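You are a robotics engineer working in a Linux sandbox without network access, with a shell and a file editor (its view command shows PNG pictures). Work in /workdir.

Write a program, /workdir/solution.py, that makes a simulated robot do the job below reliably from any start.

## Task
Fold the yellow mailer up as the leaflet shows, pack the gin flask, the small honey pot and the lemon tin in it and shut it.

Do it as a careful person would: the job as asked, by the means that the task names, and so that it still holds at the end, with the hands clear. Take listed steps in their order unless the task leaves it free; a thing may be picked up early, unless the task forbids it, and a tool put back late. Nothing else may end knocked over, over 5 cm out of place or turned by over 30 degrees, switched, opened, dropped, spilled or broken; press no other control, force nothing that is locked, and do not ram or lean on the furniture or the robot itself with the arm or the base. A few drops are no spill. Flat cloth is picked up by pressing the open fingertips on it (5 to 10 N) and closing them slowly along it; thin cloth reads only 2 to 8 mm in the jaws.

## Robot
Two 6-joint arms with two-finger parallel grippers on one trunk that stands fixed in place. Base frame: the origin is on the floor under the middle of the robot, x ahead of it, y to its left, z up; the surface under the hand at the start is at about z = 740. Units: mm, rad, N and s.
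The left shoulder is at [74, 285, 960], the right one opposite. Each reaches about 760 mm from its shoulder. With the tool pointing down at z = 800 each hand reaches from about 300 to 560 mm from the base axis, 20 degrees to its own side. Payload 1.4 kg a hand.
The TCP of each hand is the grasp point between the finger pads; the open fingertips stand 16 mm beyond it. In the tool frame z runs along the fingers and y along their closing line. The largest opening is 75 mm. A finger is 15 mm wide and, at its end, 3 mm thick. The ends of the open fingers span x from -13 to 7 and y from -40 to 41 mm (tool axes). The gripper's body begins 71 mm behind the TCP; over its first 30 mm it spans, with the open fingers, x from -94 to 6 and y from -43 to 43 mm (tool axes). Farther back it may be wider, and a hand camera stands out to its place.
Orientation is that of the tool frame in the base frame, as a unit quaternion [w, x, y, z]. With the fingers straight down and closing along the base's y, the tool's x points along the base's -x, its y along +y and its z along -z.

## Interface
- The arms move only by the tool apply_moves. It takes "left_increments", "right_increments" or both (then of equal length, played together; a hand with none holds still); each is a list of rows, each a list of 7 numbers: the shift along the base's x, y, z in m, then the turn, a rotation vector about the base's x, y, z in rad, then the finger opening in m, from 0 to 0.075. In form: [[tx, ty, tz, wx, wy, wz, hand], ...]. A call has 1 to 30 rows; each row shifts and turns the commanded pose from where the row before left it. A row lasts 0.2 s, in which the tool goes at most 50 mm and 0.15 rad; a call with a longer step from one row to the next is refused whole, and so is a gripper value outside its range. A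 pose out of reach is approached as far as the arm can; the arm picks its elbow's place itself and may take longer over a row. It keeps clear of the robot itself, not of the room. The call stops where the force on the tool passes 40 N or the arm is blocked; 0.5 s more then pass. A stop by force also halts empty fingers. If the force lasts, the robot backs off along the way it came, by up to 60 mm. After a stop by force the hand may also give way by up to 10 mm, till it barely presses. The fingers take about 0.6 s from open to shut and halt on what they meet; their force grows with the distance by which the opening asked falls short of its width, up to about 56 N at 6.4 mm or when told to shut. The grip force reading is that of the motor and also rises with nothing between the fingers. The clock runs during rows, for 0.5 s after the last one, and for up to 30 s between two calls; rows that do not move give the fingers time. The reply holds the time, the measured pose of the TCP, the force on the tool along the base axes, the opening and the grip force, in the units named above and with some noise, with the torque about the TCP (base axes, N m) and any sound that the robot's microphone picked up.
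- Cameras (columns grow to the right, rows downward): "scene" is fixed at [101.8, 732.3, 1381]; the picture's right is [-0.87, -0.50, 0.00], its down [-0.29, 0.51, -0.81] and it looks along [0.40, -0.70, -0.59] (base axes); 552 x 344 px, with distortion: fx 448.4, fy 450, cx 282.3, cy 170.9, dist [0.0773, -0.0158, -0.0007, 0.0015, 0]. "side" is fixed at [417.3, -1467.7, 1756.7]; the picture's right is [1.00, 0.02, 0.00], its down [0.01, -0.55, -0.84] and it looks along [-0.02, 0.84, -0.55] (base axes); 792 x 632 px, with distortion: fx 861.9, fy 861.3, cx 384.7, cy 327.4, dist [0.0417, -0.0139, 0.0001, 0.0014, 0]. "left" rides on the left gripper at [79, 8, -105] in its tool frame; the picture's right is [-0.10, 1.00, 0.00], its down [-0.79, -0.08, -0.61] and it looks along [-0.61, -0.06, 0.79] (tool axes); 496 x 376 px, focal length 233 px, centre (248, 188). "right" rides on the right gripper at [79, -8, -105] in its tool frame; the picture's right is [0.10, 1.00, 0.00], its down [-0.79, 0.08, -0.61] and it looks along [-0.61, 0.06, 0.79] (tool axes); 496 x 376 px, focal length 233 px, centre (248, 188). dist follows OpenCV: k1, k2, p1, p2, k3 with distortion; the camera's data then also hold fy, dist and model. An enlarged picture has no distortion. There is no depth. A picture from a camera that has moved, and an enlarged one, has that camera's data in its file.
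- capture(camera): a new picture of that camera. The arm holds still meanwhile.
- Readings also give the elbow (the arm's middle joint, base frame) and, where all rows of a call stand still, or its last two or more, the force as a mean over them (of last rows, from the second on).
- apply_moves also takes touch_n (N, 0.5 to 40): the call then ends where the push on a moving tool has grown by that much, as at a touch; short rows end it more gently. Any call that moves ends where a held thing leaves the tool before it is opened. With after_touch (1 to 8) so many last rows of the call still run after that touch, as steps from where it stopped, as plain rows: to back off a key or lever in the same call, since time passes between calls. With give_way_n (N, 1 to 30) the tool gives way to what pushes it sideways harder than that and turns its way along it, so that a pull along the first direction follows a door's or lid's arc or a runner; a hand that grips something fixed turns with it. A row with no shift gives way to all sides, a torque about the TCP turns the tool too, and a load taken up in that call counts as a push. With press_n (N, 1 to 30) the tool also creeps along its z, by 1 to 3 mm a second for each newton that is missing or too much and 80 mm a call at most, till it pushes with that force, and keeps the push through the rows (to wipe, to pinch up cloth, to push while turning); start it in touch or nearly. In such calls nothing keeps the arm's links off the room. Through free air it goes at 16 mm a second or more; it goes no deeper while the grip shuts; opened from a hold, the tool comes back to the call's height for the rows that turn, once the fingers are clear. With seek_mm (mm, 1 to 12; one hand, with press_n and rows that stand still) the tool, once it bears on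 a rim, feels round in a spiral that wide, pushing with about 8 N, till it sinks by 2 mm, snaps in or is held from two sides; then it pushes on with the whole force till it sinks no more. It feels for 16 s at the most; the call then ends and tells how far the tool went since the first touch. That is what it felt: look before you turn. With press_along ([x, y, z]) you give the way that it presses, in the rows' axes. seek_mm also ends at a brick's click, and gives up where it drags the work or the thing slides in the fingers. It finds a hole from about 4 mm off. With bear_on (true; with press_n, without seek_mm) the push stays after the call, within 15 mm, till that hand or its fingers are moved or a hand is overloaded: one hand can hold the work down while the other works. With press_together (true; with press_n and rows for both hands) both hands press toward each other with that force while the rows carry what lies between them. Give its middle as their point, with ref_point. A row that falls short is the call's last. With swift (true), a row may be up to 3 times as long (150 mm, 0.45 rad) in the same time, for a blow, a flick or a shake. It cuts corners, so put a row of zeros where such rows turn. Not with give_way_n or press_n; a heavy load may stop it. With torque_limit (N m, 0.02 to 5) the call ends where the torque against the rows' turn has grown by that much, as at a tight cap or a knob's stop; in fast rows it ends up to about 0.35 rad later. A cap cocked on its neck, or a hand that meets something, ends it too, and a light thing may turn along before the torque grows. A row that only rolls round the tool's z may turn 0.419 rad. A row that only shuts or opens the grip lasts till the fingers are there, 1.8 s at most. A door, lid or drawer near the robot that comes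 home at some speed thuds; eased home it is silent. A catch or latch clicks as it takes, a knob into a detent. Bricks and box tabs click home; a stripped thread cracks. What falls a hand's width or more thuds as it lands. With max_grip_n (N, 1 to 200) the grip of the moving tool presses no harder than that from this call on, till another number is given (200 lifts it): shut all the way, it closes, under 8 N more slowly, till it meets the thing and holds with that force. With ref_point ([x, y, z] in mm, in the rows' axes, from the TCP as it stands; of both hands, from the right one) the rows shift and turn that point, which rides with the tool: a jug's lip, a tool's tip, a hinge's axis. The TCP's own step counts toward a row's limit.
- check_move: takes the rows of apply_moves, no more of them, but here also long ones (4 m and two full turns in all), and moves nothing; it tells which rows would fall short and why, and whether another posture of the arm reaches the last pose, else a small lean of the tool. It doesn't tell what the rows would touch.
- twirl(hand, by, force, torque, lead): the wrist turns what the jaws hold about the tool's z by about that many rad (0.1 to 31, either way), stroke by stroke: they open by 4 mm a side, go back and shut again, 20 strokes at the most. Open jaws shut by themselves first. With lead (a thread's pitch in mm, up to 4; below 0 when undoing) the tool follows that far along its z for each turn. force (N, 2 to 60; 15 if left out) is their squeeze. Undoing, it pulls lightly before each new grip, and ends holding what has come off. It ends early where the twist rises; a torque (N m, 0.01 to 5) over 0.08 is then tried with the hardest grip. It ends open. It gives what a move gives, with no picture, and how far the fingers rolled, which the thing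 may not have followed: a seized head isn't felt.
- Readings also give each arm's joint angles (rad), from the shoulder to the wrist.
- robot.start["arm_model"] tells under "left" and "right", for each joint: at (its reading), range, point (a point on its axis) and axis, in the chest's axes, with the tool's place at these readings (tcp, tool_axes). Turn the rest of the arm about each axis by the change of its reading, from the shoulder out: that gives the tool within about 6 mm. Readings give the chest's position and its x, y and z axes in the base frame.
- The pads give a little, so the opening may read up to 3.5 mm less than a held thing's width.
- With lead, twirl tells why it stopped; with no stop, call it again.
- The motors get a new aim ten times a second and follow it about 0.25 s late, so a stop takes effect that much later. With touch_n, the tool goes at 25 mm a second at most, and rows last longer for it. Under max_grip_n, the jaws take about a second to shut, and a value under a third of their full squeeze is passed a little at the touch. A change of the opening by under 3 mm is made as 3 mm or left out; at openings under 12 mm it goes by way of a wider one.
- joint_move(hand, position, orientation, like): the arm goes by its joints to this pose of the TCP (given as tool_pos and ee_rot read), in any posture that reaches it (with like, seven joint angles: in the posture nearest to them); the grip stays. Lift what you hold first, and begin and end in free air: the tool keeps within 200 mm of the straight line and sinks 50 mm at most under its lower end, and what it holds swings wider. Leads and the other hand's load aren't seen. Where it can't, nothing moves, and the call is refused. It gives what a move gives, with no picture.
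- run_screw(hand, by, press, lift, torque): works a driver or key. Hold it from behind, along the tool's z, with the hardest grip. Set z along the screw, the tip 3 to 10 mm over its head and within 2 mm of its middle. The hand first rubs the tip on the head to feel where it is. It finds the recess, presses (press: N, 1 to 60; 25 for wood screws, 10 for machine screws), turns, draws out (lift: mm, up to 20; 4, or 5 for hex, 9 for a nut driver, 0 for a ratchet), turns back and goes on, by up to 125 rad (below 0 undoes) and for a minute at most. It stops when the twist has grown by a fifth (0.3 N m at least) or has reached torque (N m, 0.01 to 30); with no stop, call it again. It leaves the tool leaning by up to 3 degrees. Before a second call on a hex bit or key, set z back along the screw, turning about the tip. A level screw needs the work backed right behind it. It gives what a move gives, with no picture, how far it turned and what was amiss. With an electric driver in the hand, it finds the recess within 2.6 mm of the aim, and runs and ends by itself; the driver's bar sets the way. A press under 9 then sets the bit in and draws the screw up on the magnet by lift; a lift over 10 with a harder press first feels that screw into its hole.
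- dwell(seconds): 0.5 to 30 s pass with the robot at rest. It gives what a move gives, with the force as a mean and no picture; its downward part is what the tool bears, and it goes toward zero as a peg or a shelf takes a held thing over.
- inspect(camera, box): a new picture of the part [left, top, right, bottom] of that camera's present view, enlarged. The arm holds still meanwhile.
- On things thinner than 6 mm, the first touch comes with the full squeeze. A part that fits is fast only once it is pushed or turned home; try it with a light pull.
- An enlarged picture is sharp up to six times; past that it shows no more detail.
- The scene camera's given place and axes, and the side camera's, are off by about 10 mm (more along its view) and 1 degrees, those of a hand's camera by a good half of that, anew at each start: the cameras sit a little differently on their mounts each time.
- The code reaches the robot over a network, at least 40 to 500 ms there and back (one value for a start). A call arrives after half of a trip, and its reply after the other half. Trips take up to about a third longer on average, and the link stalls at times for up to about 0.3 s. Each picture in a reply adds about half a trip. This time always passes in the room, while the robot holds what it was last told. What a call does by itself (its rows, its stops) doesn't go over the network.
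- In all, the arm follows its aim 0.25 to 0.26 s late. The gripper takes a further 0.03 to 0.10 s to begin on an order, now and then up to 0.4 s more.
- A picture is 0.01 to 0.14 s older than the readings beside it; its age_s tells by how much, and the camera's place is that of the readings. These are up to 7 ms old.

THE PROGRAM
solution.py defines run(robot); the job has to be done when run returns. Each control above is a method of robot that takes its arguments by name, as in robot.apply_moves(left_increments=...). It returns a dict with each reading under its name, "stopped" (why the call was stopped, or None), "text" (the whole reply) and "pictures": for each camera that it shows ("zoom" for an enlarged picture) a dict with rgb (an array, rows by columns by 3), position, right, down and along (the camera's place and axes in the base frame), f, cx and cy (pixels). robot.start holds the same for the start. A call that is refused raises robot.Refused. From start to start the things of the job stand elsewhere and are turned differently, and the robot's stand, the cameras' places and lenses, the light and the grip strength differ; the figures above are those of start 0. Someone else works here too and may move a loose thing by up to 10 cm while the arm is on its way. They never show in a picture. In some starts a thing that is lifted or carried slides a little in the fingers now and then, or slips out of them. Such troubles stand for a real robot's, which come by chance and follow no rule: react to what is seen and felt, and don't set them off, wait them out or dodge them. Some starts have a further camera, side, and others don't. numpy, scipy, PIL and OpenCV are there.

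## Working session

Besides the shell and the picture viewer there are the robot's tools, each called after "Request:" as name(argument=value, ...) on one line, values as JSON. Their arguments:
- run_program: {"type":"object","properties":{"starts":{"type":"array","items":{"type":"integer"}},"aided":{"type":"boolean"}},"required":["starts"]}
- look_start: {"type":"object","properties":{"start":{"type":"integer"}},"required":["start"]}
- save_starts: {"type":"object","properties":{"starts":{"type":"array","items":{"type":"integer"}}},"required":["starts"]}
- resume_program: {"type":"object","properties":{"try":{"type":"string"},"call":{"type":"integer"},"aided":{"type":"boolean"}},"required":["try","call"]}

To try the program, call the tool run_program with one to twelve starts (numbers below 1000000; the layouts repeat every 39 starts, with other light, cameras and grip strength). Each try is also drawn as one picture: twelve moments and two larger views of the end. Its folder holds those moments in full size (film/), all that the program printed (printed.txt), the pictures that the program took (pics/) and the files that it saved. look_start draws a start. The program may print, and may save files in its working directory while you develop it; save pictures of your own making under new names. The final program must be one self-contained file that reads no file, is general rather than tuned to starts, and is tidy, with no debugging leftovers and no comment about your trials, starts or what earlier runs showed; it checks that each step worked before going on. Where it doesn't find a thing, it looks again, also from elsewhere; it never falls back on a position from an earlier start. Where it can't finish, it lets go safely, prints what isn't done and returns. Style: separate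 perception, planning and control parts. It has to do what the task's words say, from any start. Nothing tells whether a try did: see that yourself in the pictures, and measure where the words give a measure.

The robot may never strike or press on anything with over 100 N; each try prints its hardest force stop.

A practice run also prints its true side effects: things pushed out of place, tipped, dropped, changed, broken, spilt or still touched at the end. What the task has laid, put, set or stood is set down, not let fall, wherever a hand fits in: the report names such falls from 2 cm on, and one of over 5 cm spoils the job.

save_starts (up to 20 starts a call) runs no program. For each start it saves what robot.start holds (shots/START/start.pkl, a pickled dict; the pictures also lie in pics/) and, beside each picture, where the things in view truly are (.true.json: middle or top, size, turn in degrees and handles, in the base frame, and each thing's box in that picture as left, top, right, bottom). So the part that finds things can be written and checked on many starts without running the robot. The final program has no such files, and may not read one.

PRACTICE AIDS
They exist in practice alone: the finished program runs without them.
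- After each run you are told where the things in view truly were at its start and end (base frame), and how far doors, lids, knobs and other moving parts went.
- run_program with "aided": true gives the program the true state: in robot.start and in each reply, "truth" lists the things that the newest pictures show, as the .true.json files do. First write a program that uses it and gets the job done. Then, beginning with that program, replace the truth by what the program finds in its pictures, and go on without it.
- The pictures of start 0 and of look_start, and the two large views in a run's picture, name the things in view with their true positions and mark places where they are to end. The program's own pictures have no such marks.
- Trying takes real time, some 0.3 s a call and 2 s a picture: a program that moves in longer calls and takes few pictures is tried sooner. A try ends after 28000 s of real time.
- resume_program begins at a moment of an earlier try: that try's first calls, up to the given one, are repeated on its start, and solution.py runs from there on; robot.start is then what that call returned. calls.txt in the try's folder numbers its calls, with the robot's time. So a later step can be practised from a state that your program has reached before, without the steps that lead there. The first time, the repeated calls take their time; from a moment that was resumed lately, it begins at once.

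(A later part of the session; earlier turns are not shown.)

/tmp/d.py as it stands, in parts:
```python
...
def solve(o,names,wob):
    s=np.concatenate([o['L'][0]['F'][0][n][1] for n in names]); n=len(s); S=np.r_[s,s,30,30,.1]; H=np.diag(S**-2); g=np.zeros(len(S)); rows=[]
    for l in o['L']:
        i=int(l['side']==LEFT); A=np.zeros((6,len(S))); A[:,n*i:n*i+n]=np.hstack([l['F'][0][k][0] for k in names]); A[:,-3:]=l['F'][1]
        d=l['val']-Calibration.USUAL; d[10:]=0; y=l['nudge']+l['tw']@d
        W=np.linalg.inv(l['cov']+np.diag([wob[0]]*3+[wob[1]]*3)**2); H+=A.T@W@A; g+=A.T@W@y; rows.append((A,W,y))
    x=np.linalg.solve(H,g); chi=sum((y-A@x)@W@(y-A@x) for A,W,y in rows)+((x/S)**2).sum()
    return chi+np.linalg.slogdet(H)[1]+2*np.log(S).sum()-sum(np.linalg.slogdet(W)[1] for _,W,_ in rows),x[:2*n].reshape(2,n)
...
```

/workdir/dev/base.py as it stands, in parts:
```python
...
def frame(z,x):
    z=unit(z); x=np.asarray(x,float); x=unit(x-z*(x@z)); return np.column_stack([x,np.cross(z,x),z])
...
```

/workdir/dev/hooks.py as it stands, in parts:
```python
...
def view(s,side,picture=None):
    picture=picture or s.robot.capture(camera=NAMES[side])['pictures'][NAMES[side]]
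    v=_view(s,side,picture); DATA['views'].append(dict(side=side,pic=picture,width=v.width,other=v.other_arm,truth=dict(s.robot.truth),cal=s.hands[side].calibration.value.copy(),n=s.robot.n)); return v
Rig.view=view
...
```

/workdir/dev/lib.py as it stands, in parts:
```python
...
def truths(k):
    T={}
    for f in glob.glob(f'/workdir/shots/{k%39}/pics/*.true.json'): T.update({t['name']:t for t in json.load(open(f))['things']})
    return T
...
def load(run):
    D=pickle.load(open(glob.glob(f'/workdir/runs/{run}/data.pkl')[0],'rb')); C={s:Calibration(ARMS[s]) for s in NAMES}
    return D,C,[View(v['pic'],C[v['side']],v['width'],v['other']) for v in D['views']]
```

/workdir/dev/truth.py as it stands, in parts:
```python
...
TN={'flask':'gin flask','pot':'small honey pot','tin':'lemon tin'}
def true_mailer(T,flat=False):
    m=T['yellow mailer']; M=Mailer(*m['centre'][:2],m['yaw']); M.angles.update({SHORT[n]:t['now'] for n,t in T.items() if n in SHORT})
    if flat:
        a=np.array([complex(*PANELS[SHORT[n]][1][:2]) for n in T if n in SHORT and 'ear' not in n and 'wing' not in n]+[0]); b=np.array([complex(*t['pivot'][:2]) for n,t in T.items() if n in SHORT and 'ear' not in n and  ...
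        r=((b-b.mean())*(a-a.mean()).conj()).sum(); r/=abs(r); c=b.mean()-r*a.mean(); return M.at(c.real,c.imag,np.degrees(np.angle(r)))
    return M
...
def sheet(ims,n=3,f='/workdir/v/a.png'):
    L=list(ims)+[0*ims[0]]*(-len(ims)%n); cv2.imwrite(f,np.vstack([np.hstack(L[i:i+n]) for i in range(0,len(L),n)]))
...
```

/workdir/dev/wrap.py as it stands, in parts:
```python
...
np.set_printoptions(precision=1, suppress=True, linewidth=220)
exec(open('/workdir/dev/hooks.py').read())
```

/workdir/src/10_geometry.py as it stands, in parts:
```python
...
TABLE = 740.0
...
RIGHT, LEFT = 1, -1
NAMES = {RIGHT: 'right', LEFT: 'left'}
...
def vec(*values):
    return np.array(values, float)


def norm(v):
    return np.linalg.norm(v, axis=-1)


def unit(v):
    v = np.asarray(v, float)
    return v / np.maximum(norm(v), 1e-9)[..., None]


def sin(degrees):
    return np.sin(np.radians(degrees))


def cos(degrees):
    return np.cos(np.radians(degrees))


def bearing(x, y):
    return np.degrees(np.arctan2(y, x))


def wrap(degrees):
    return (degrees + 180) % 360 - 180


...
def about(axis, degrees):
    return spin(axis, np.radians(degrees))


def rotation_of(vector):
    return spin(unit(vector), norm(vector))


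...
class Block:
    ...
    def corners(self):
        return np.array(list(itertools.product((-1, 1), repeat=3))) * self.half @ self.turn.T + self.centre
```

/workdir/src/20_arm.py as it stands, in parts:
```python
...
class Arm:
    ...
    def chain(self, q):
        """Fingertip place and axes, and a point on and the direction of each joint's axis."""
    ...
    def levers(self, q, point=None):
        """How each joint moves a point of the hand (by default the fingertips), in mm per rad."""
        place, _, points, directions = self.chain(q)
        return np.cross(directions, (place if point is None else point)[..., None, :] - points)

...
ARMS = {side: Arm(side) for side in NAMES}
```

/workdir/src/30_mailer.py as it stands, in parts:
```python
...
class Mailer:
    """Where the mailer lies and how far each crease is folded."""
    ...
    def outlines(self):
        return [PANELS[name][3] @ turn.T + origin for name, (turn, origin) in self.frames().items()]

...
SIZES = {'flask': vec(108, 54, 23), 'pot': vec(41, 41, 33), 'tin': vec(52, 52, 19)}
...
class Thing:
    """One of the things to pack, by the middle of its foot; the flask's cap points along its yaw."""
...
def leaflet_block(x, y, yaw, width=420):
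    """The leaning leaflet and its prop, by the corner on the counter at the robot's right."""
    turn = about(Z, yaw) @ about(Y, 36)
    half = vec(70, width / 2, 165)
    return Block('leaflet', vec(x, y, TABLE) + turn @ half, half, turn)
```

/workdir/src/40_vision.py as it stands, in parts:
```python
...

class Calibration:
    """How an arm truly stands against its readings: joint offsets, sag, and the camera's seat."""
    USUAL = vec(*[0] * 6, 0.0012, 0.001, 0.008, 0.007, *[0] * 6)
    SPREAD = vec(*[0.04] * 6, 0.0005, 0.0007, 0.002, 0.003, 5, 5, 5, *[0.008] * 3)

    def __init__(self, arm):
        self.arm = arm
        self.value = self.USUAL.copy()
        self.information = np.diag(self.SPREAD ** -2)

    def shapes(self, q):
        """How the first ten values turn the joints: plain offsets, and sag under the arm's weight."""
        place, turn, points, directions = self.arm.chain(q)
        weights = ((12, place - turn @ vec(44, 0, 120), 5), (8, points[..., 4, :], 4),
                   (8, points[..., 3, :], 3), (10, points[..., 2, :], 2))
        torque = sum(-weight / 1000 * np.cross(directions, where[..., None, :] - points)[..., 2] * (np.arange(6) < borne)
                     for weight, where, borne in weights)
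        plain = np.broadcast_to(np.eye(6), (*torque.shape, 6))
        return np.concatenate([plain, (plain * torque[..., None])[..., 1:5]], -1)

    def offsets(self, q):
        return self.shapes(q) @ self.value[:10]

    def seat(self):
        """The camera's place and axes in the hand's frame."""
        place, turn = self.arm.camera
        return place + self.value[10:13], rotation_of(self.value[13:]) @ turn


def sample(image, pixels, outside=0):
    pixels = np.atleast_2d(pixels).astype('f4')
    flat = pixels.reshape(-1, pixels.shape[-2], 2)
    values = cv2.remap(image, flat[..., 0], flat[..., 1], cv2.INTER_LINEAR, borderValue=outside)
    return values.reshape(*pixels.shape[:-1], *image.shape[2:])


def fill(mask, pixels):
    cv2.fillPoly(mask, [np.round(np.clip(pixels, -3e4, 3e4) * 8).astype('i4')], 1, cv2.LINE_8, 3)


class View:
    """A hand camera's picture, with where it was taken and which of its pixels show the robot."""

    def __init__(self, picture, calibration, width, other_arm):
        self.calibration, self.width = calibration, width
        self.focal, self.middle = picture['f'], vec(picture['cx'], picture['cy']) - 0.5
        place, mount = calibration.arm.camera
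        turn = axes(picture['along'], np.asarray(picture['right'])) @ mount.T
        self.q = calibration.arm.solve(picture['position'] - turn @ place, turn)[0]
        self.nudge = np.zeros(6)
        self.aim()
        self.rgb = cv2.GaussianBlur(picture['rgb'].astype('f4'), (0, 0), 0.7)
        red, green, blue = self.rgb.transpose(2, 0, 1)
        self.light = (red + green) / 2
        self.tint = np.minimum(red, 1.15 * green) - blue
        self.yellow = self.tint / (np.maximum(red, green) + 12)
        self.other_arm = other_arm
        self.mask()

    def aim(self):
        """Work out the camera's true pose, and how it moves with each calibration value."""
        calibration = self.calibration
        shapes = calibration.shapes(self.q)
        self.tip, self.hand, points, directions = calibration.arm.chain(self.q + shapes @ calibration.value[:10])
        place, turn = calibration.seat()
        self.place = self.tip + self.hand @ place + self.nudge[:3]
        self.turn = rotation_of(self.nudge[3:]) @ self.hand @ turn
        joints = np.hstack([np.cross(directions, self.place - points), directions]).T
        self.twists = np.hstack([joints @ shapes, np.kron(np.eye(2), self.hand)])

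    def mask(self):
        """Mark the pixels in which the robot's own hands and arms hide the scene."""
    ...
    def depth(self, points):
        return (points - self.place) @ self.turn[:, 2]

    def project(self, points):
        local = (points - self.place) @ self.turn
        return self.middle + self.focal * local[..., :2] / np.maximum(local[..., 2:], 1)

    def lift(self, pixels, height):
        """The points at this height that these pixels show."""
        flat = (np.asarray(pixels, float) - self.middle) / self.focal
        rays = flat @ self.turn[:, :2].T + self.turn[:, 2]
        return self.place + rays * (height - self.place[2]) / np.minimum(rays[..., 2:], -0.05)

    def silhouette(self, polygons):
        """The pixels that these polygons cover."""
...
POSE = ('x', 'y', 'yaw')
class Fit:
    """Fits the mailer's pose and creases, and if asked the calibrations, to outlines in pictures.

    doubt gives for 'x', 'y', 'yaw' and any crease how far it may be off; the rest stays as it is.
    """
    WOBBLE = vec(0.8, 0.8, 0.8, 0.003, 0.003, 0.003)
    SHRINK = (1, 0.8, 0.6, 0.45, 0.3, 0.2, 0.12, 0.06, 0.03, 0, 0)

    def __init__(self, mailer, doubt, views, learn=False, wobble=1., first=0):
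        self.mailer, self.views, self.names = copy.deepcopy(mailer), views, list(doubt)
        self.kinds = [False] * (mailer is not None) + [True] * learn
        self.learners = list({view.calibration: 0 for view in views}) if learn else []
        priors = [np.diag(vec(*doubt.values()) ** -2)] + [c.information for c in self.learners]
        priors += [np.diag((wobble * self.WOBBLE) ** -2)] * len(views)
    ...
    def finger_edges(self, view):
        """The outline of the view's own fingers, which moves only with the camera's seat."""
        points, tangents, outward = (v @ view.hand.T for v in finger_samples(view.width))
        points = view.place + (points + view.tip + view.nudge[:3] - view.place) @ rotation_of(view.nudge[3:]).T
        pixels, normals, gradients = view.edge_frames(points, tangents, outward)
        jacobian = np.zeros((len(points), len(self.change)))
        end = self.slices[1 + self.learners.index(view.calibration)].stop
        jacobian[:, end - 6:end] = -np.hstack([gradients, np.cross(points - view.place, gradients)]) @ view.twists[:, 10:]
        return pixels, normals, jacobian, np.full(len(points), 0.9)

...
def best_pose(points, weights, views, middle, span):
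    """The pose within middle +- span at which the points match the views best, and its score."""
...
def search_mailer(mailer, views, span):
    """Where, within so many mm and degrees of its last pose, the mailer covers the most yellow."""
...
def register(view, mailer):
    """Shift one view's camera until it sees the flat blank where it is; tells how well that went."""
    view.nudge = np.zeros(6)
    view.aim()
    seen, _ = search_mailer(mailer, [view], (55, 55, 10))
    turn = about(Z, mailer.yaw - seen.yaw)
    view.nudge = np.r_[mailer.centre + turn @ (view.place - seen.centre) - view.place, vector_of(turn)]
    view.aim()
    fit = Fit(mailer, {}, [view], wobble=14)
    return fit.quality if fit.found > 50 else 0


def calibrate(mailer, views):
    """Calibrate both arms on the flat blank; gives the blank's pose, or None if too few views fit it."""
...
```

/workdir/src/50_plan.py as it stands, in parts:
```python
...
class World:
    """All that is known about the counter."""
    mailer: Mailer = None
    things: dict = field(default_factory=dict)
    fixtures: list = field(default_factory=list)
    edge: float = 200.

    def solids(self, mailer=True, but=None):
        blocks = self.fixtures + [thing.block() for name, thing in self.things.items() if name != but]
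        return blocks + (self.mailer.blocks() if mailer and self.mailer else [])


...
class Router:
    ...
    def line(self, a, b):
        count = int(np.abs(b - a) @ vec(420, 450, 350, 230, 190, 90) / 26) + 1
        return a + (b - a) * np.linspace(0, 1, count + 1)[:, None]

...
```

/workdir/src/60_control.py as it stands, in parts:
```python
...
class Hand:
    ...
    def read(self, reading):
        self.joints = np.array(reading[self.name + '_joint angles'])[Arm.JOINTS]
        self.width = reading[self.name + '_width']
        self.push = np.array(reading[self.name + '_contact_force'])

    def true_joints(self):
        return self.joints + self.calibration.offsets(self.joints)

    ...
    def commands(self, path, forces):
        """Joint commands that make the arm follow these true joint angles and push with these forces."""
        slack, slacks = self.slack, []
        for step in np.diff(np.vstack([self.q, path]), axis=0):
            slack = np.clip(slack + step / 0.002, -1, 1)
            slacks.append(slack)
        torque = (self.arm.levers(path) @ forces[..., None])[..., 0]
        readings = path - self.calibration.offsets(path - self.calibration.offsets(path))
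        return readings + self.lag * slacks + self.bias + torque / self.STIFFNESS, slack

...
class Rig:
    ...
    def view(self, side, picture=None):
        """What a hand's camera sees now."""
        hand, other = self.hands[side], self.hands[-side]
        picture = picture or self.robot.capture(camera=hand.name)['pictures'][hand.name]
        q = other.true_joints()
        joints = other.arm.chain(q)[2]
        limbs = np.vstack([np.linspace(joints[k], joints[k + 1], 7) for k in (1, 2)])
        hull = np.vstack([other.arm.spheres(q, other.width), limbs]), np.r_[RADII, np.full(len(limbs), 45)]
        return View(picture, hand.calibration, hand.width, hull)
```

```bash
cd /workdir && python3 - <<'E'
s=open('src/40_vision.py').read()
a=s.index("class Calibration"); b=s.index("def sample(")
s=s[:a]+'''class Calibration:
    """How an arm truly stands against its readings.

    The values are six joint offsets, the sag of four joints under the arm's weight, the shift
    in y and z and the two tilts of the arm's foot, and the shift and turn of the camera's seat.
    """
    USUAL = vec(*[0] * 6, 0.001, 0.001, 0.006, 0.008, 0, 0, 0, -0.012, *[0] * 6)
    SPREAD = vec(*[0.04] * 6, 0.0005, 0.0007, 0.002, 0.004, 2.5, 1, 0.006, 0.005, 5, 5, 5, *[0.008] * 3)
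    PLAY = vec(2.5, 0.9, 0.1, 0.2, 0.8, 0.4) / 1000

    def __init__(self, arm):
        self.arm = arm
        self.value = self.USUAL.copy()
        self.information = np.diag(self.SPREAD ** -2)

    def shapes(self, q):
        """The joint offsets that each value but the seat's amounts to in this posture."""
        place, turn, points, directions = self.arm.chain(q)
        weights = ((12, place - turn @ vec(44, 0, 120), 5), (8, points[..., 4, :], 4),
                   (8, points[..., 3, :], 3), (10, points[..., 2, :], 2))
        torque = sum(-weight / 1000 * np.cross(directions, where[..., None, :] - points)[..., 2] * (np.arange(6) < borne)
                     for weight, where, borne in weights)
        plain = np.broadcast_to(np.eye(6), (*torque.shape, 6))
        joints = np.concatenate([np.cross(directions, self.arm.foot - points) / 200, directions], -1)
        foot = np.diag(vec(1 / 200, 1 / 200, 1 / 200, 1, 1, 1))[:, 1:5]
        foot = np.linalg.solve(joints @ np.swapaxes(joints, -1, -2) + 1e-5 * plain, joints @ foot)
        return np.concatenate([plain, (plain * torque[..., None])[..., 1:5], foot], -1)

    def offsets(self, q):
        return self.shapes(q) @ self.value[:-6]

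    def seat(self):
        """The camera's place and axes in the hand's frame."""
        place, turn = self.arm.camera
        return place + self.value[-6:-3], rotation_of(self.value[-3:]) @ turn


'''+s[b:]
s=s.replace("calibration.value[:10]","calibration.value[:-6]").replace("view.twists[:, 10:]","view.twists[:, -6:]")
s=s.replace("def __init__(self, picture, calibration, width, other_arm):","def __init__(self, picture, calibration, slack, width, other_arm):")
s=s.replace("turn @ place, turn)[0]\n","turn @ place, turn)[0] - calibration.PLAY * slack\n")
s=s.replace("WOBBLE = vec(0.8, 0.8, 0.8, 0.003, 0.003, 0.003)","WOBBLE = vec(0.5, 0.5, 0.5, 0.0016, 0.0016, 0.0016)").replace("wobble=14","wobble=24")
open('src/40_vision.py','w').write(s)
s=open('src/60_control.py').read()
s=s.replace("return self.joints + self.calibration.offsets(self.joints)","return self.joints + self.calibration.offsets(self.joints) - Calibration.PLAY * self.slack")
s=s.replace("return readings + self.lag * slacks","return readings + (self.lag + Calibration.PLAY) * slacks")
s=s.replace("View(picture, hand.calibration, hand.width, hull)","View(picture, hand.calibration, hand.slack, hand.width, hull)")
open('src/60_control.py','w').write(s)
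s=open('dev/hooks.py').read()
s=s.replace("width=v.width,","width=v.width,slack=s.hands[side].slack.copy(),")
open('dev/hooks.py','w').write(s)
s=open('dev/lib.py').read()
s=s.replace("    return D,C,[View(v['pic'],C[v['side']],v['width'],v['other']) for v in D['views']]","""    for v in D['views']:
        if 'slack' not in v:
            q=View(v['pic'],C[v['side']],0,75,v['other']).q; m=min((m for m in D['moves'] if m[0]==NAMES[v['side']]),key=lambda m:norm(m[2]-q)); v['slack']=m[3]*(norm(m[2]-q)<.02)
    return D,C,[View(v['pic'],C[v['side']],v['slack'],v['width'],v['other']) for v in D['views']]""")
open('dev/lib.py','w').write(s)
E
cat > /tmp/a.py <<'E'
exec(open('/workdir/dev/lib.py').read())
S=[];E=[];out={}
for k in(3,7,12,20,23,33,35,38):
    D,C,V=load(f'094_start{k}'); t=time.time(); T=true_mailer(D['views'][-1]['truth'],True)
    M,_=search_mailer(Mailer(400,0,0),V[:6],(220,260,180)); M=calibrate(M,V); out[k]=(M.x,M.y,M.yaw),{s:c.value for s,c in C.items()},[v.nudge for v in V]
    N=np.array([v.nudge for v in V]); g=N.any(1)
    print(k,''.join('.#'[int(a)] for a in g),vec(M.x-T.x,M.y-T.y,wrap(M.yaw-T.yaw)),N[g].std(0)*[1,1,1,1e3,1e3,1e3],round(time.time()-t,1))
    S+=[c.value for c in C.values()]
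    for h in NAMES.values():
        m=[x for x in D['moves'] if x[0]==h]; E+=[(x[1]-x[2]-x[4]*x[3]-x[5]) for x in m]
    if k<10: print(np.array([np.r_[(x[1]-x[2])*x[3],x[4],x[5]]*1000 for x in m]))
f=np.where(Calibration.SPREAD<.1,1000,1); print(np.mean(S,0)*f,'\n',np.std(S,0)*f,'\n',np.std(E,0)*1000)
pickle.dump(out,open('/tmp/cal2.pkl','wb'))
E
python3 /tmp/a.py
```

```text
3 .#######.#########.# [-3.1  2.6  0.8] [0.2 0.2 0.2 0.6 0.6 0.5] 2.7
[[ 3.5  7.8  4.3  4.1  5.9  0.5  5.  11.   9.   7.5  7.   5.5  0.   0.   0.   0.   0.   0. ]
 [ 6.1  8.8  7.6  8.8  4.3  4.2  4.8 10.6  8.4  7.1  6.9  4.9  0.2  0.4 -0.6 -0.4  0.1  0.6]
 [ 4.5  9.  13.8  1.2 12.2 11.7  5.  10.4  8.4  7.2  6.5  4.9  0.   0.6 -0.6 -0.6 -0.2  0.6]
 [ 4.  10.8 11.2 18.   5.9  3.7  4.9 10.2  9.   6.5  7.2  5.6 -0.   0.3 -1.2  0.2 -0.9  1.3]
 [ 8.1  9.3  8.3 12.4 11.3  5.3  4.8 10.3  9.4  7.9  7.2  5.6 -0.2  0.2 -0.8 -1.2 -0.9  1.4]
 [ 4.5 12.5 17.6 15.3 11.1  4.1  5.2 10.2  9.3  8.3  7.8  5.4  0.3  0.3 -0.8 -1.6 -0.3  1.2]
 [ 4.7 21.1 22.2 18.9 10.9  3.7  5.2 10.5 10.2  9.3  8.1  5.4  0.3  0.5 -1.7 -0.6 -0.7  1.2]
 [ 4.6 12.8  2.3  3.9 11.1  8.2  5.2 11.7 11.5 10.5  8.4  5.3  0.3  1.8 -2.9  0.7 -0.9  1.3]
 [ 1.7  6.3  9.4  3.   6.  11.7  5.  12.  10.7  9.8  8.8  5.5  0.2  1.4 -3.7  1.4 -0.5  1.5]
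 [ 5.3 15.3 11.6  7.1  9.3  5.8  4.7 11.2 10.1  8.8  8.4  6.1  0.6  0.6 -3.1  0.4 -0.1  2. ]]
7 #################### [-3.  -4.9 -0.5] [0.2 0.2 0.2 0.6 0.5 0.6] 2.8
[[ 5.5  7.8  6.3  4.1  4.9  7.5  5.  11.   9.   7.5  7.   5.5  0.   0.   0.   0.   0.   0. ]
 [ 2.6 10.8 13.1 14.8  9.3  5.9  5.1 10.6  8.7  7.1  6.8  5.7 -0.1  0.4 -0.3 -0.4  0.2 -0.2]
 [ 3.8 10.6  2.2  0.5  8.3  6.   4.7 10.7  9.2  8.   7.   5.7  0.3  0.3  0.2 -1.3  0.5 -0.2]
 [ 6.8 13.2 16.8 10.4 14.3 13.7  4.6 10.6  8.4  6.9  7.2  5.8  0.1  0.3 -0.6 -0.2  0.3 -0.2]
 [ 5.  11.2  6.   2.1  9.5  3.9  4.9 10.9  9.3  7.4  8.   6.8  0.4  0.5 -1.6  0.2  1.1  0.8]
 [ 5.3 17.4 19.4 16.7 14.7  4.5  4.9 10.9  8.7  6.7  8.4  6.5  0.3  0.5 -1.  -0.4  0.8  1. ]
 [ 5.2 21.3 12.2 10.9  5.1  9.   4.9 11.6  9.9  8.   9.   6.4  0.3  1.2 -2.1  0.8  1.5  1.2]
 [ 5.5 15.6 14.1  8.2 10.6  3.7  5.  12.9 10.4  8.4  8.7  6.6  0.2 -0.1 -1.6  0.4  1.8  1.3]
 [ 5.2 16.1 19.4 20.5  6.3  5.   5.  13.2 10.7  8.3  8.7  6.4  0.3  0.3 -1.9  0.3  1.8  1.5]
 [ 1.1 10.5  5.   3.9  3.6  6.1  5.1 13.6 11.9  9.8  8.7  6.4  0.2 -0.1 -0.6 -1.1  1.9  1.5]]
12 #################### [-4.6 10.1  1.6] [0.3 0.3 0.1 0.5 0.7 0.6] 2.8
20 #######.##########.# [-6.4  5.   0.7] [0.2 0.2 0.2 0.6 0.7 0.6] 2.6
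23 ##########.######### [-11.7  -0.9  -0.3] [0.3 0.2 0.3 0.7 0.5 0.9] 2.7
33 .################### [-3.3 -8.7 -1.6] [0.2 0.2 0.2 0.7 0.5 0.6] 2.7
35 ###########.######## [-1.2  6.2  1.2] [0.2 0.3 0.2 0.6 0.7 0.5] 2.7
38 ############.###.### [-0.8 -8.1 -2. ] [0.2 0.3 0.2 0.7 0.6 0.5] 2.8
[  1.4  -7.4   0.4   7.4  -2.7   2.4   0.9   1.3   6.7  13.3   0.1  -0.4  -1.2 -14.9   0.7  -1.1   1.9   0.7   1.4  -2.2] 
 [23.1  6.9  6.4 27.7 26.3 42.7  0.2  0.3  0.8  1.9  2.4  0.8  4.8  4.   4.6  4.4  4.3  5.5  7.9  6.4] 
 [2.4 4.1 5.1 4.8 3.1 3.2]
```

```bash
cd /workdir && sed -i 's/USUAL = vec(\*\[0\] \* 6, 0.001, 0.001, 0.006, 0.008, 0, 0, 0, -0.012/USUAL = vec(*[0] * 6, 0.0009, 0.0013, 0.007, 0.013, 0, 0, 0, -0.015/; s/0.0005, 0.0007, 0.002, 0.004, 2.5, 1, 0.006, 0.005/0.0004, 0.0006, 0.0015, 0.003, 2.5, 1, 0.006, 0.005/' src/40_vision.py; cat > /tmp/b.py <<'E'
exec(open('/workdir/dev/lib.py').read())
M=[m for f in glob.glob('runs/094*/data.pkl') for m in pickle.load(open(f,'rb'))['moves']]
S={'left':LEFT,'right':RIGHT}; e=np.array([m[1]-m[2] for m in M])*1000; sl=np.array([m[3] for m in M]); tau=np.array([Calibration(ARMS[S[m[0]]]).shapes(m[2])[:,6:10].sum(1) for m in M])
r=np.zeros_like(e)
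for j in range(6):
    A=np.c_[sl[:,j],np.ones(len(M)),tau[:,j],sl[:,j]*np.abs(tau[:,j])]; x=np.linalg.lstsq(A,e[:,j],rcond=None)[0]; r[:,j]=e[:,j]-A@x; print(j,x,r[:,j].std().round(1),tau[:,j].mean().round(1),tau[:,j].std().round(1))
print(np.corrcoef(r.T))
T=np.array([ARMS[S[m[0]]].levers(m[2]).T@a/1000 for m,a in zip(M,r)]); print(T.std(0))
T=np.array([ARMS[S[m[0]]].levers(m[2]).T@(m[1]-m[2]-m[4]*m[3]-m[5]) for m in M]); print(T.std(0),np.percentile(norm(T),[50,90,99]))
E
python3 /tmp/b.py
```

```text
0 [ 4.6 -0.2  0.   0. ] 2.4 0.0 0.0
1 [ 4.6  0.4 -0.1  0.7] 3.4 9.8 3.3
2 [ 1.7 -2.8  0.1  1.1] 4.9 7.1 0.6
3 [ 4.4  1.4 -1.3  4.5] 4.4 0.4 0.6
4 [ 7.1 -0.2 -8.4 -0.5] 2.6 0.0 0.2
5 [6.1 0.1 0.  0. ] 3.3 0.0 0.0
[[ 1.  -0.1  0.  -0.1  0.5  0.5]
 [-0.1  1.  -0.7  0.4  0.  -0. ]
 [ 0.  -0.7  1.  -0.8 -0.   0. ]
 [-0.1  0.4 -0.8  1.  -0.  -0.1]
 [ 0.5  0.  -0.  -0.   1.   0.2]
 [ 0.5 -0.   0.  -0.1  0.2  1. ]]
[0.8 0.8 0.9]
[0.9 0.8 1.2] [1.4 2.7 3.6]
```

```bash
cd /workdir && python3 /tmp/a.py >/dev/null; cat >> dev/lib.py <<'E'
def calibrated(k):
    D,C,V=load(f'094_start{k}'); m,c,n=pickle.load(open('/workdir/dev/cal094.pkl','rb'))[k]; M=Mailer(*m); T=true_mailer(D['views'][-1]['truth'],True)
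    for s in C: C[s].value=c[s]
    for v,a in zip(V,n): v.nudge=a; v.aim(); v.mask()
    return D,V,M,(lambda p:M.centre+about(Z,M.yaw-T.yaw)@(vec(*p)-T.centre)),M.yaw-T.yaw
E
cp /tmp/cal2.pkl dev/cal094.pkl; cat > /tmp/b.py <<'E'
exec(open('/workdir/dev/lib.py').read())
ims=[]
for k,(x,y,a) in {3:(573,300,-13),23:(620,264,-4),33:(576,345,2),35:(575,280,-1)}.items():
    D,V,M,tf,dy=calibrated(k); c=tf(vec(x,y,740)+about(Z,a)@vec(-96.5,-210,0)); R=about(Z,a+dy)@about(Y,36)
    u,w=np.meshgrid(np.arange(440,-30,-1.),np.arange(340,-30,-1.)); P=c+u[...,None]*R[:,1]+w[...,None]*R[:,2]
    acc=0;n=1e-3
    for v in V[:6]:
        px=v.project(P); s=sample(v.seen,px)*(v.depth(P)>50); acc=acc+sample(v.rgb,px)*s[...,None]; n=n+s[...,None]
    im=(acc/n).astype('u1')[:,:,::-1].copy()
    for t in range(0,440,50): cv2.line(im,(440-t,360),(440-t,370),(0,0,255)); cv2.line(im,(460,340-t),(470,340-t),(0,0,255))
    ims.append(im); print(k,c,a+dy)
sheet(ims,2)
ims=[]
for k in(3,7,12,20,23,33,35,38):
    D,V,M,tf,dy=calibrated(k); y,x=np.meshgrid(np.arange(700,-700,-2.5),np.arange(900,80,-2.5)); P=np.dstack([x,y,0*x+740]); acc=0;n=1e-3
    for v in V[:6]:
        px=v.project(P); s=sample(v.seen,px)*(v.depth(P)>50)*(unit(v.place-P)[...,2])**8; acc=acc+sample(v.rgb,px)*s[...,None]; n=n+s[...,None]
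    ims.append((acc/n).astype('u1')[:,:,::-1].copy())
sheet(ims,3,'v/b.png')
E
python3 /tmp/b.py
```

```text
3 [426.3 121.3 740. ] -12.20039283208996
23 [498.7  59.8 740. ] -4.327712038646069
33 [489.7 122.5 740. ] 0.3943283869773495
35 [468.9  82.6 740. ] 0.17297571154975344
```

View /workdir/v/a.png

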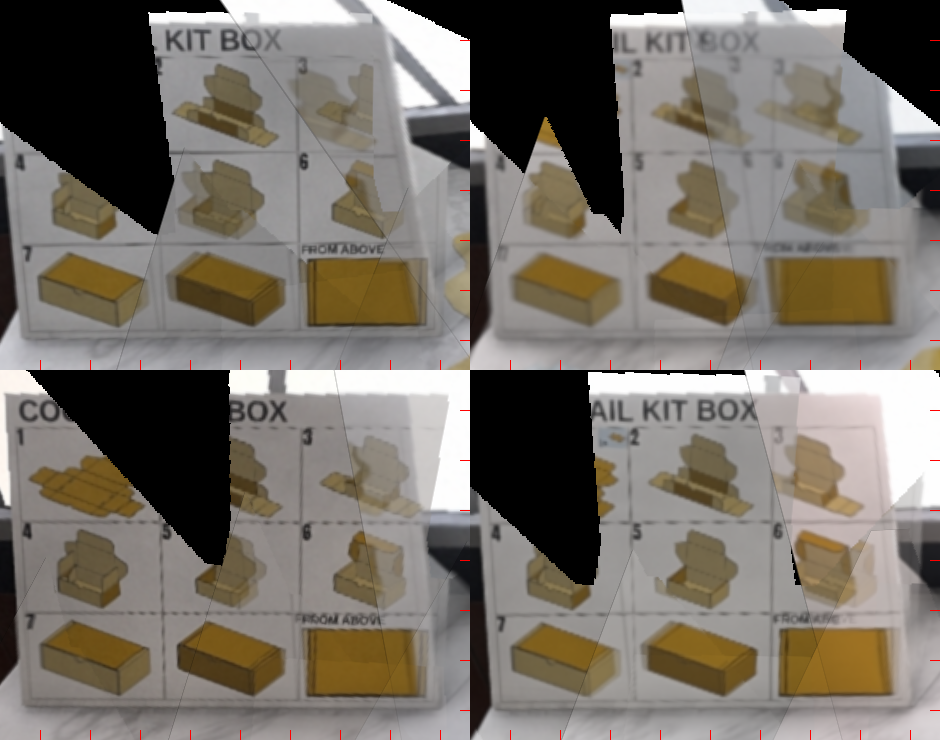

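View /workdir/v/b.png

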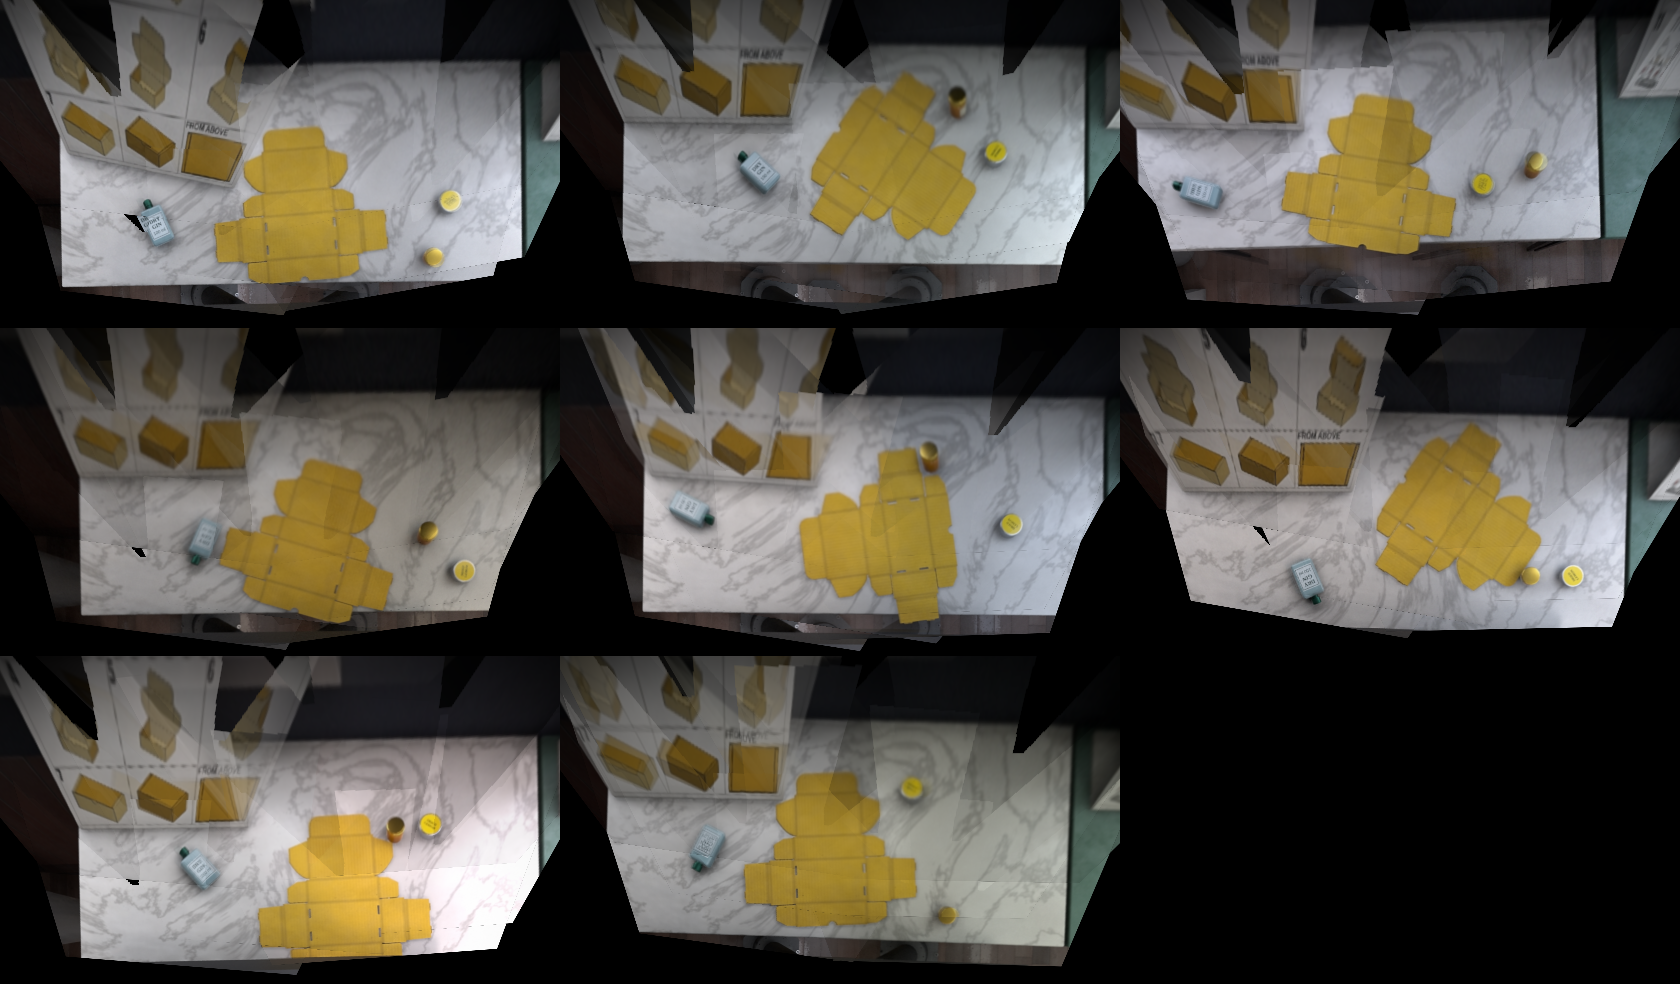

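```bash
cd /workdir && cat > src/45_find.py <<'E'

# ======================================================================================
# Perception: the counter, the leaflet and the things to pack
# ======================================================================================

def find_counter(views):
    """The counter's front edge (x) and its right and left ends (y), where the bright top stops."""
    xs, ys = np.arange(110, 560, 3.), np.arange(-720, 720, 3.)
    points = np.dstack([*np.meshgrid(xs, ys), np.full((len(ys), len(xs)), TABLE)])
    light, total = 0, 1e-9
    for view in views:
        pixels = view.project(points)
        weight = sample(view.seen, pixels) * (view.depth(points) > 50) * unit(view.place - points)[..., 2] ** 8
        light, total = light + weight * sample(view.light, pixels), total + weight
    light = np.where(total > 1e-3, light / total, 0)

    def rise(profile, places, allowed):
        steps = np.convolve(np.log(profile + 25), [1, 1, 1, 0, 0, 0, -1, -1, -1], 'same')
        allowed[:5] = allowed[-5:] = False
        return places[np.where(allowed, steps, -9).argmax()]

    edge = rise(np.median(light[np.abs(ys) < 330], 0), xs, xs < 400)
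    across = np.median(light[:, (xs > edge + 50) & (xs < edge + 200)], 1)
    return edge, rise(across, ys, ys < -420), rise(across[::-1], ys[::-1], ys[::-1] > 420)


def find_leaflet(mailer, views):
    """The leaflet, by the row of three yellow boxes along its foot."""
    figures = [(u, w, 1) for u in range(22, 130, 13) for w in (21, 36, 61, 76)]
    figures += [(middle + u, w, 1) for middle in (210, 346) for u in (-42, -21, 0, 21, 42) for w in (42, 58)]
    figures += [(u, w, -1) for u in (-6, 4, 145, 279) for w in (20, 35, 50, 65, 80)]
    figures += [(u, w, -1) for u in range(15, 400, 25) for w in (-6, 5, 96)]
    figures = np.array(figures, float)
    points = np.column_stack([figures[:, 1] * sin(36), figures[:, 0], TABLE + figures[:, 1] * cos(36)])
    views = [copy.copy(view) for view in views]
    for view in views:
        view.evidence = (view.evidence + 0.3 * view.seen) * (1 - view.silhouette(mailer.outlines()))
    pose, score = best_pose(points, figures[:, 2] / len(figures), views, vec(570, 130, 0), vec(190, 220, 24))
    return leaflet_block(*pose) if score > 0.35 else None


def coloured_parts(thing):
    """Corners of the convex parts of a thing that stand out from the counter by their colour."""
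    if thing.name == 'flask':
        body = [(x, y, z) for x, half in ((-54, 23), (-50, 27), (31, 27), (36, 21)) for y in (-half, half) for z in (3, 21)]
        parts = [body, [(x, y, z) for x in (36, 54) for y in (-9, 9) for z in (4, 19)]]
    else:
        radius, heights = (20.5, (2, 33)) if thing.name == 'pot' else (23.5, (19,))
        parts = [[(radius * cos(a), radius * sin(a), z) for a in range(0, 360, 20) for z in heights]]
    return [thing.foot + np.array(part) @ about(Z, thing.yaw).T for part in parts]


class Colours:
    """The blue and the yellow patches of a view that belong neither to the mailer nor to the leaflet."""

    def __init__(self, view, world):
        self.view = view
        faces = ([0, 1, 3, 2], [0, 1, 5, 4], [2, 3, 7, 6], [0, 2, 6, 4])
        known = view.silhouette(world.mailer.outlines() + [b.corners()[f] for b in world.fixtures for f in faces])
        known = cv2.dilate(known, np.ones((5, 5), 'u1'))
        ground = view.lift(np.dstack(np.meshgrid(*map(np.arange, view.light.shape[::-1]))), TABLE + 10)
        counter = world.on_counter(ground, -12) * view.seen
        self.open = counter * (1 - known)
        warmth = view.tint / (view.rgb.max(2) + 12)
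        plain = warmth[(self.open > 0) & (view.light > 60)]
        warmth = warmth - (np.median(plain) if len(plain) > 500 else 0)
        cool = np.clip((-warmth - 0.09) * 25, -1, 1)
        blue = cv2.morphologyEx(((cool > 0) * counter).astype('u1'), cv2.MORPH_CLOSE, np.ones((3, 3), 'u1'))
        for contour in cv2.findContours(blue, cv2.RETR_EXTERNAL, cv2.CHAIN_APPROX_SIMPLE)[0]:
            cv2.drawContours(blue, [contour], 0, 1, -1)
        cool = np.maximum(cool, 2 * cv2.erode(blue, np.ones((3, 3), 'u1')).astype('f4') - 1)
        self.maps = {True: cool * counter, False: np.clip((warmth - 0.16) * 12, -1, 1) * self.open}

    def candidates(self, name):
        """A thing at each patch of its colour that is large enough."""
        view, size = self.view, SIZES[name]
        _, labels, stats, middles = cv2.connectedComponentsWithStats((self.maps[name == 'flask'] > 0.3).astype('u1'))
        for label in np.flatnonzero(stats[1:, cv2.CC_STAT_AREA] > 40) + 1:
            place = view.lift(middles[label], TABLE + 0.8 * size[2])
            if 0.2 < stats[label, cv2.CC_STAT_AREA] * (view.depth(place) / view.focal) ** 2 / size[0] / size[1] < 3:
                spread = view.lift(np.argwhere(labels == label)[:, ::-1], TABLE + size[2])[:, :2]
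                yaw = bearing(*np.linalg.eigh(np.cov(spread.T))[1][:, 1])
                for turn in (0, 180)[:1 + (name == 'flask')]:
                    yield Thing(name, place[0], place[1], yaw + turn)

    def match(self, thing):
        """How much of the thing's outline holds its colour, from -1 to 1; and that in mm2."""
        parts = [self.view.project(part) for part in coloured_parts(thing)]
        depth = self.view.depth(thing.foot)
        low = np.floor(np.vstack(parts).min(0)).astype(int) - 1
        size = np.ceil(np.vstack(parts).max(0)).astype(int) + 2 - low
        if depth < 60 or size.max() > 400:
            return np.zeros(2)
        mask = np.zeros(size[::-1] * 3, 'u1')
        for part in parts:
            fill(mask, cv2.convexHull(((part - low) * 3 + 1).astype('f4'))[:, 0])
        mask = cv2.resize(mask.astype('f4'), tuple(size), interpolation=cv2.INTER_AREA)
        patch = cv2.warpAffine(self.maps[thing.name == 'flask'], np.c_[np.eye(2), -low], tuple(size), flags=cv2.INTER_NEAREST)
        return (mask * patch).sum() * vec(1 / max(mask.sum(), 1), (depth / self.view.focal) ** 2)


def polish(thing, colours):
    """Shift a thing until it matches the colours best."""
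    def score(candidate):
        return sum(colour.match(candidate)[0] for colour in colours)

    best = score(thing)
    for step in (5, 2.5, 1, 0.4):
        for _ in range(6):
            moves = [replace(thing, **{key: getattr(thing, key) + sign * step})
                     for key in POSE[:2 + (thing.name == 'flask')] for sign in (1, -1)]
            values = [score(move) for move in moves]
            if max(values) <= best:
                break
            best, thing = max(values), moves[int(np.argmax(values))]
    return thing


def find_things(names, views, world):
    """The named things, as far as the views show them."""
    colours = [Colours(view, world) for view in views]
    options = []
    for name in names:
        distinct = []
        for thing in (thing for colour in colours for thing in colour.candidates(name)):
            if all(norm(thing.foot - other.foot) > 20 or name == 'flask' and abs(wrap(thing.yaw - other.yaw)) > 40
                   for other in distinct):
                distinct.append(thing)
        distinct = sorted(distinct, key=lambda thing: -sum(max(colour.match(thing)[0], 0) for colour in colours))[:4]
        rated = [(0, None)]
        for thing in distinct:
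            seeing = [colour for colour in colours if colour.match(thing)[0] > 0.05]
            thing = polish(thing, seeing)
            matches = np.array([colour.match(thing) for colour in colours])
            if matches[:, 0].max() > 0.4:
                rated.append((np.maximum(matches[:, 1], 0.2 * matches[:, 1]).sum(), thing))
        options.append(rated)
    apart = [choice for choice in itertools.product(*options)
             if all(a is None or b is None or norm(a.foot - b.foot) > 32 for (_, a), (_, b) in itertools.combinations(choice, 2))]
    best = max(apart, key=lambda choice: sum(score for score, _ in choice))
    return {thing.name: thing for _, thing in best if thing}

E
python3 - <<'E'
s=open('src/50_plan.py').read()
s=s.replace("""    edge: float = 200.
""","""    edge: float = 150.
    ends: tuple = (-480., 480.)
    DEPTH = 545

    def on_counter(self, points, margin):
        x, y = points[..., 0], points[..., 1]
        return ((x > self.edge + margin) & (x < self.edge + self.DEPTH - margin)
                & (y > self.ends[0] + margin) & (y < self.ends[1] - margin))
""")
open('src/50_plan.py','w').write(s)
E
cat > /tmp/b.py <<'E'
exec(open('/workdir/dev/lib.py').read())
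ims=[]; LT={3:(573,300,-13),23:(620,264,-4),33:(576,345,2),35:(575,280,-1)}
for k in(3,7,12,20,23,33,35,38):
    D,V,M,tf,dy=calibrated(k); t=time.time(); W=World(M); W.edge,*W.ends=find_counter(V[:6]); b=find_leaflet(M,V[:6]); W.fixtures=[b]; t1=time.time()
    c=b.centre-b.turn@b.half; o=''
    if k in LT: x,y,a=LT[k]; o=(c-tf(vec(x,y,740)+about(Z,a)@vec(-96.5,-210,0)))[:2],round(bearing(b.turn[1,1],-b.turn[0,1])-a-dy,1)
    F=find_things(SIZES,V[:6],W); T=truths(k)
    print(k,W.edge,*W.ends,c[:2],o,*[f"{n}:{(F[n].foot-tf(T[TN[n]]['centre']))[:2]}" if n in F else n+':-' for n in SIZES],round(wrap(F['flask'].yaw-T['gin flask']['yaw']-dy),1),round(t1-t,1),round(time.time()-t1,1))
E
python3 /tmp/b.py
```

```text
3 143.0 -609.0 549.0 [423.7 125.2] (array([-2.6,  4. ]), np.float64(-1.4)) flask:[ 0.5 -0.4] pot:[1.7 1.6] tin:[1.3 2.9] 92.3 0.2 0.4
7 149.0 -561.0 531.0 [582.3 126.4]  flask:[ 3.  -1.1] pot:[-2.3  1.5] tin:[0.8 1.1] 89.9 0.2 0.3
12 131.0 -543.0 564.0 [569.3 245.5]  flask:[  106.  -1022.3] pot:[0.2 1.6] tin:[-0.2  1.8] 17.6 0.2 0.4
20 131.0 -534.0 498.0 [523.7  84.8]  flask:[ 2. -2.] pot:[-0.3  1.9] tin:[0.1 2.5] 91.8 0.2 0.3
23 128.0 -558.0 495.0 [496.9  62.3] (array([-1.8,  2.6]), np.float64(-1.0)) flask:[ 2.9 -3.6] pot:[-2.1  1. ] tin:[0.1 2.1] 86.4 0.2 0.3
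33 152.0 -558.0 537.0 [485.3 126.9] (array([-4.4,  4.5]), np.float64(-1.4)) flask:[ 1.7 -2. ] pot:[ 1.5 -0.3] tin:[0.3 1.3] 89.6 0.2 0.3
35 134.0 -591.0 498.0 [465.3  83. ] (array([-3.6,  0.4]), np.float64(-1.5)) flask:[ 0.3 -2.4] pot:[-1.5  1. ] tin:[0.5 3. ] 90.6 0.2 0.2
38 143.0 -609.0 519.0 [534.4 145.2]  flask:[   1.4 -932.2] pot:[0.1 2. ] tin:[ 0.7 -0.2] -64.4 0.2 0.3
```

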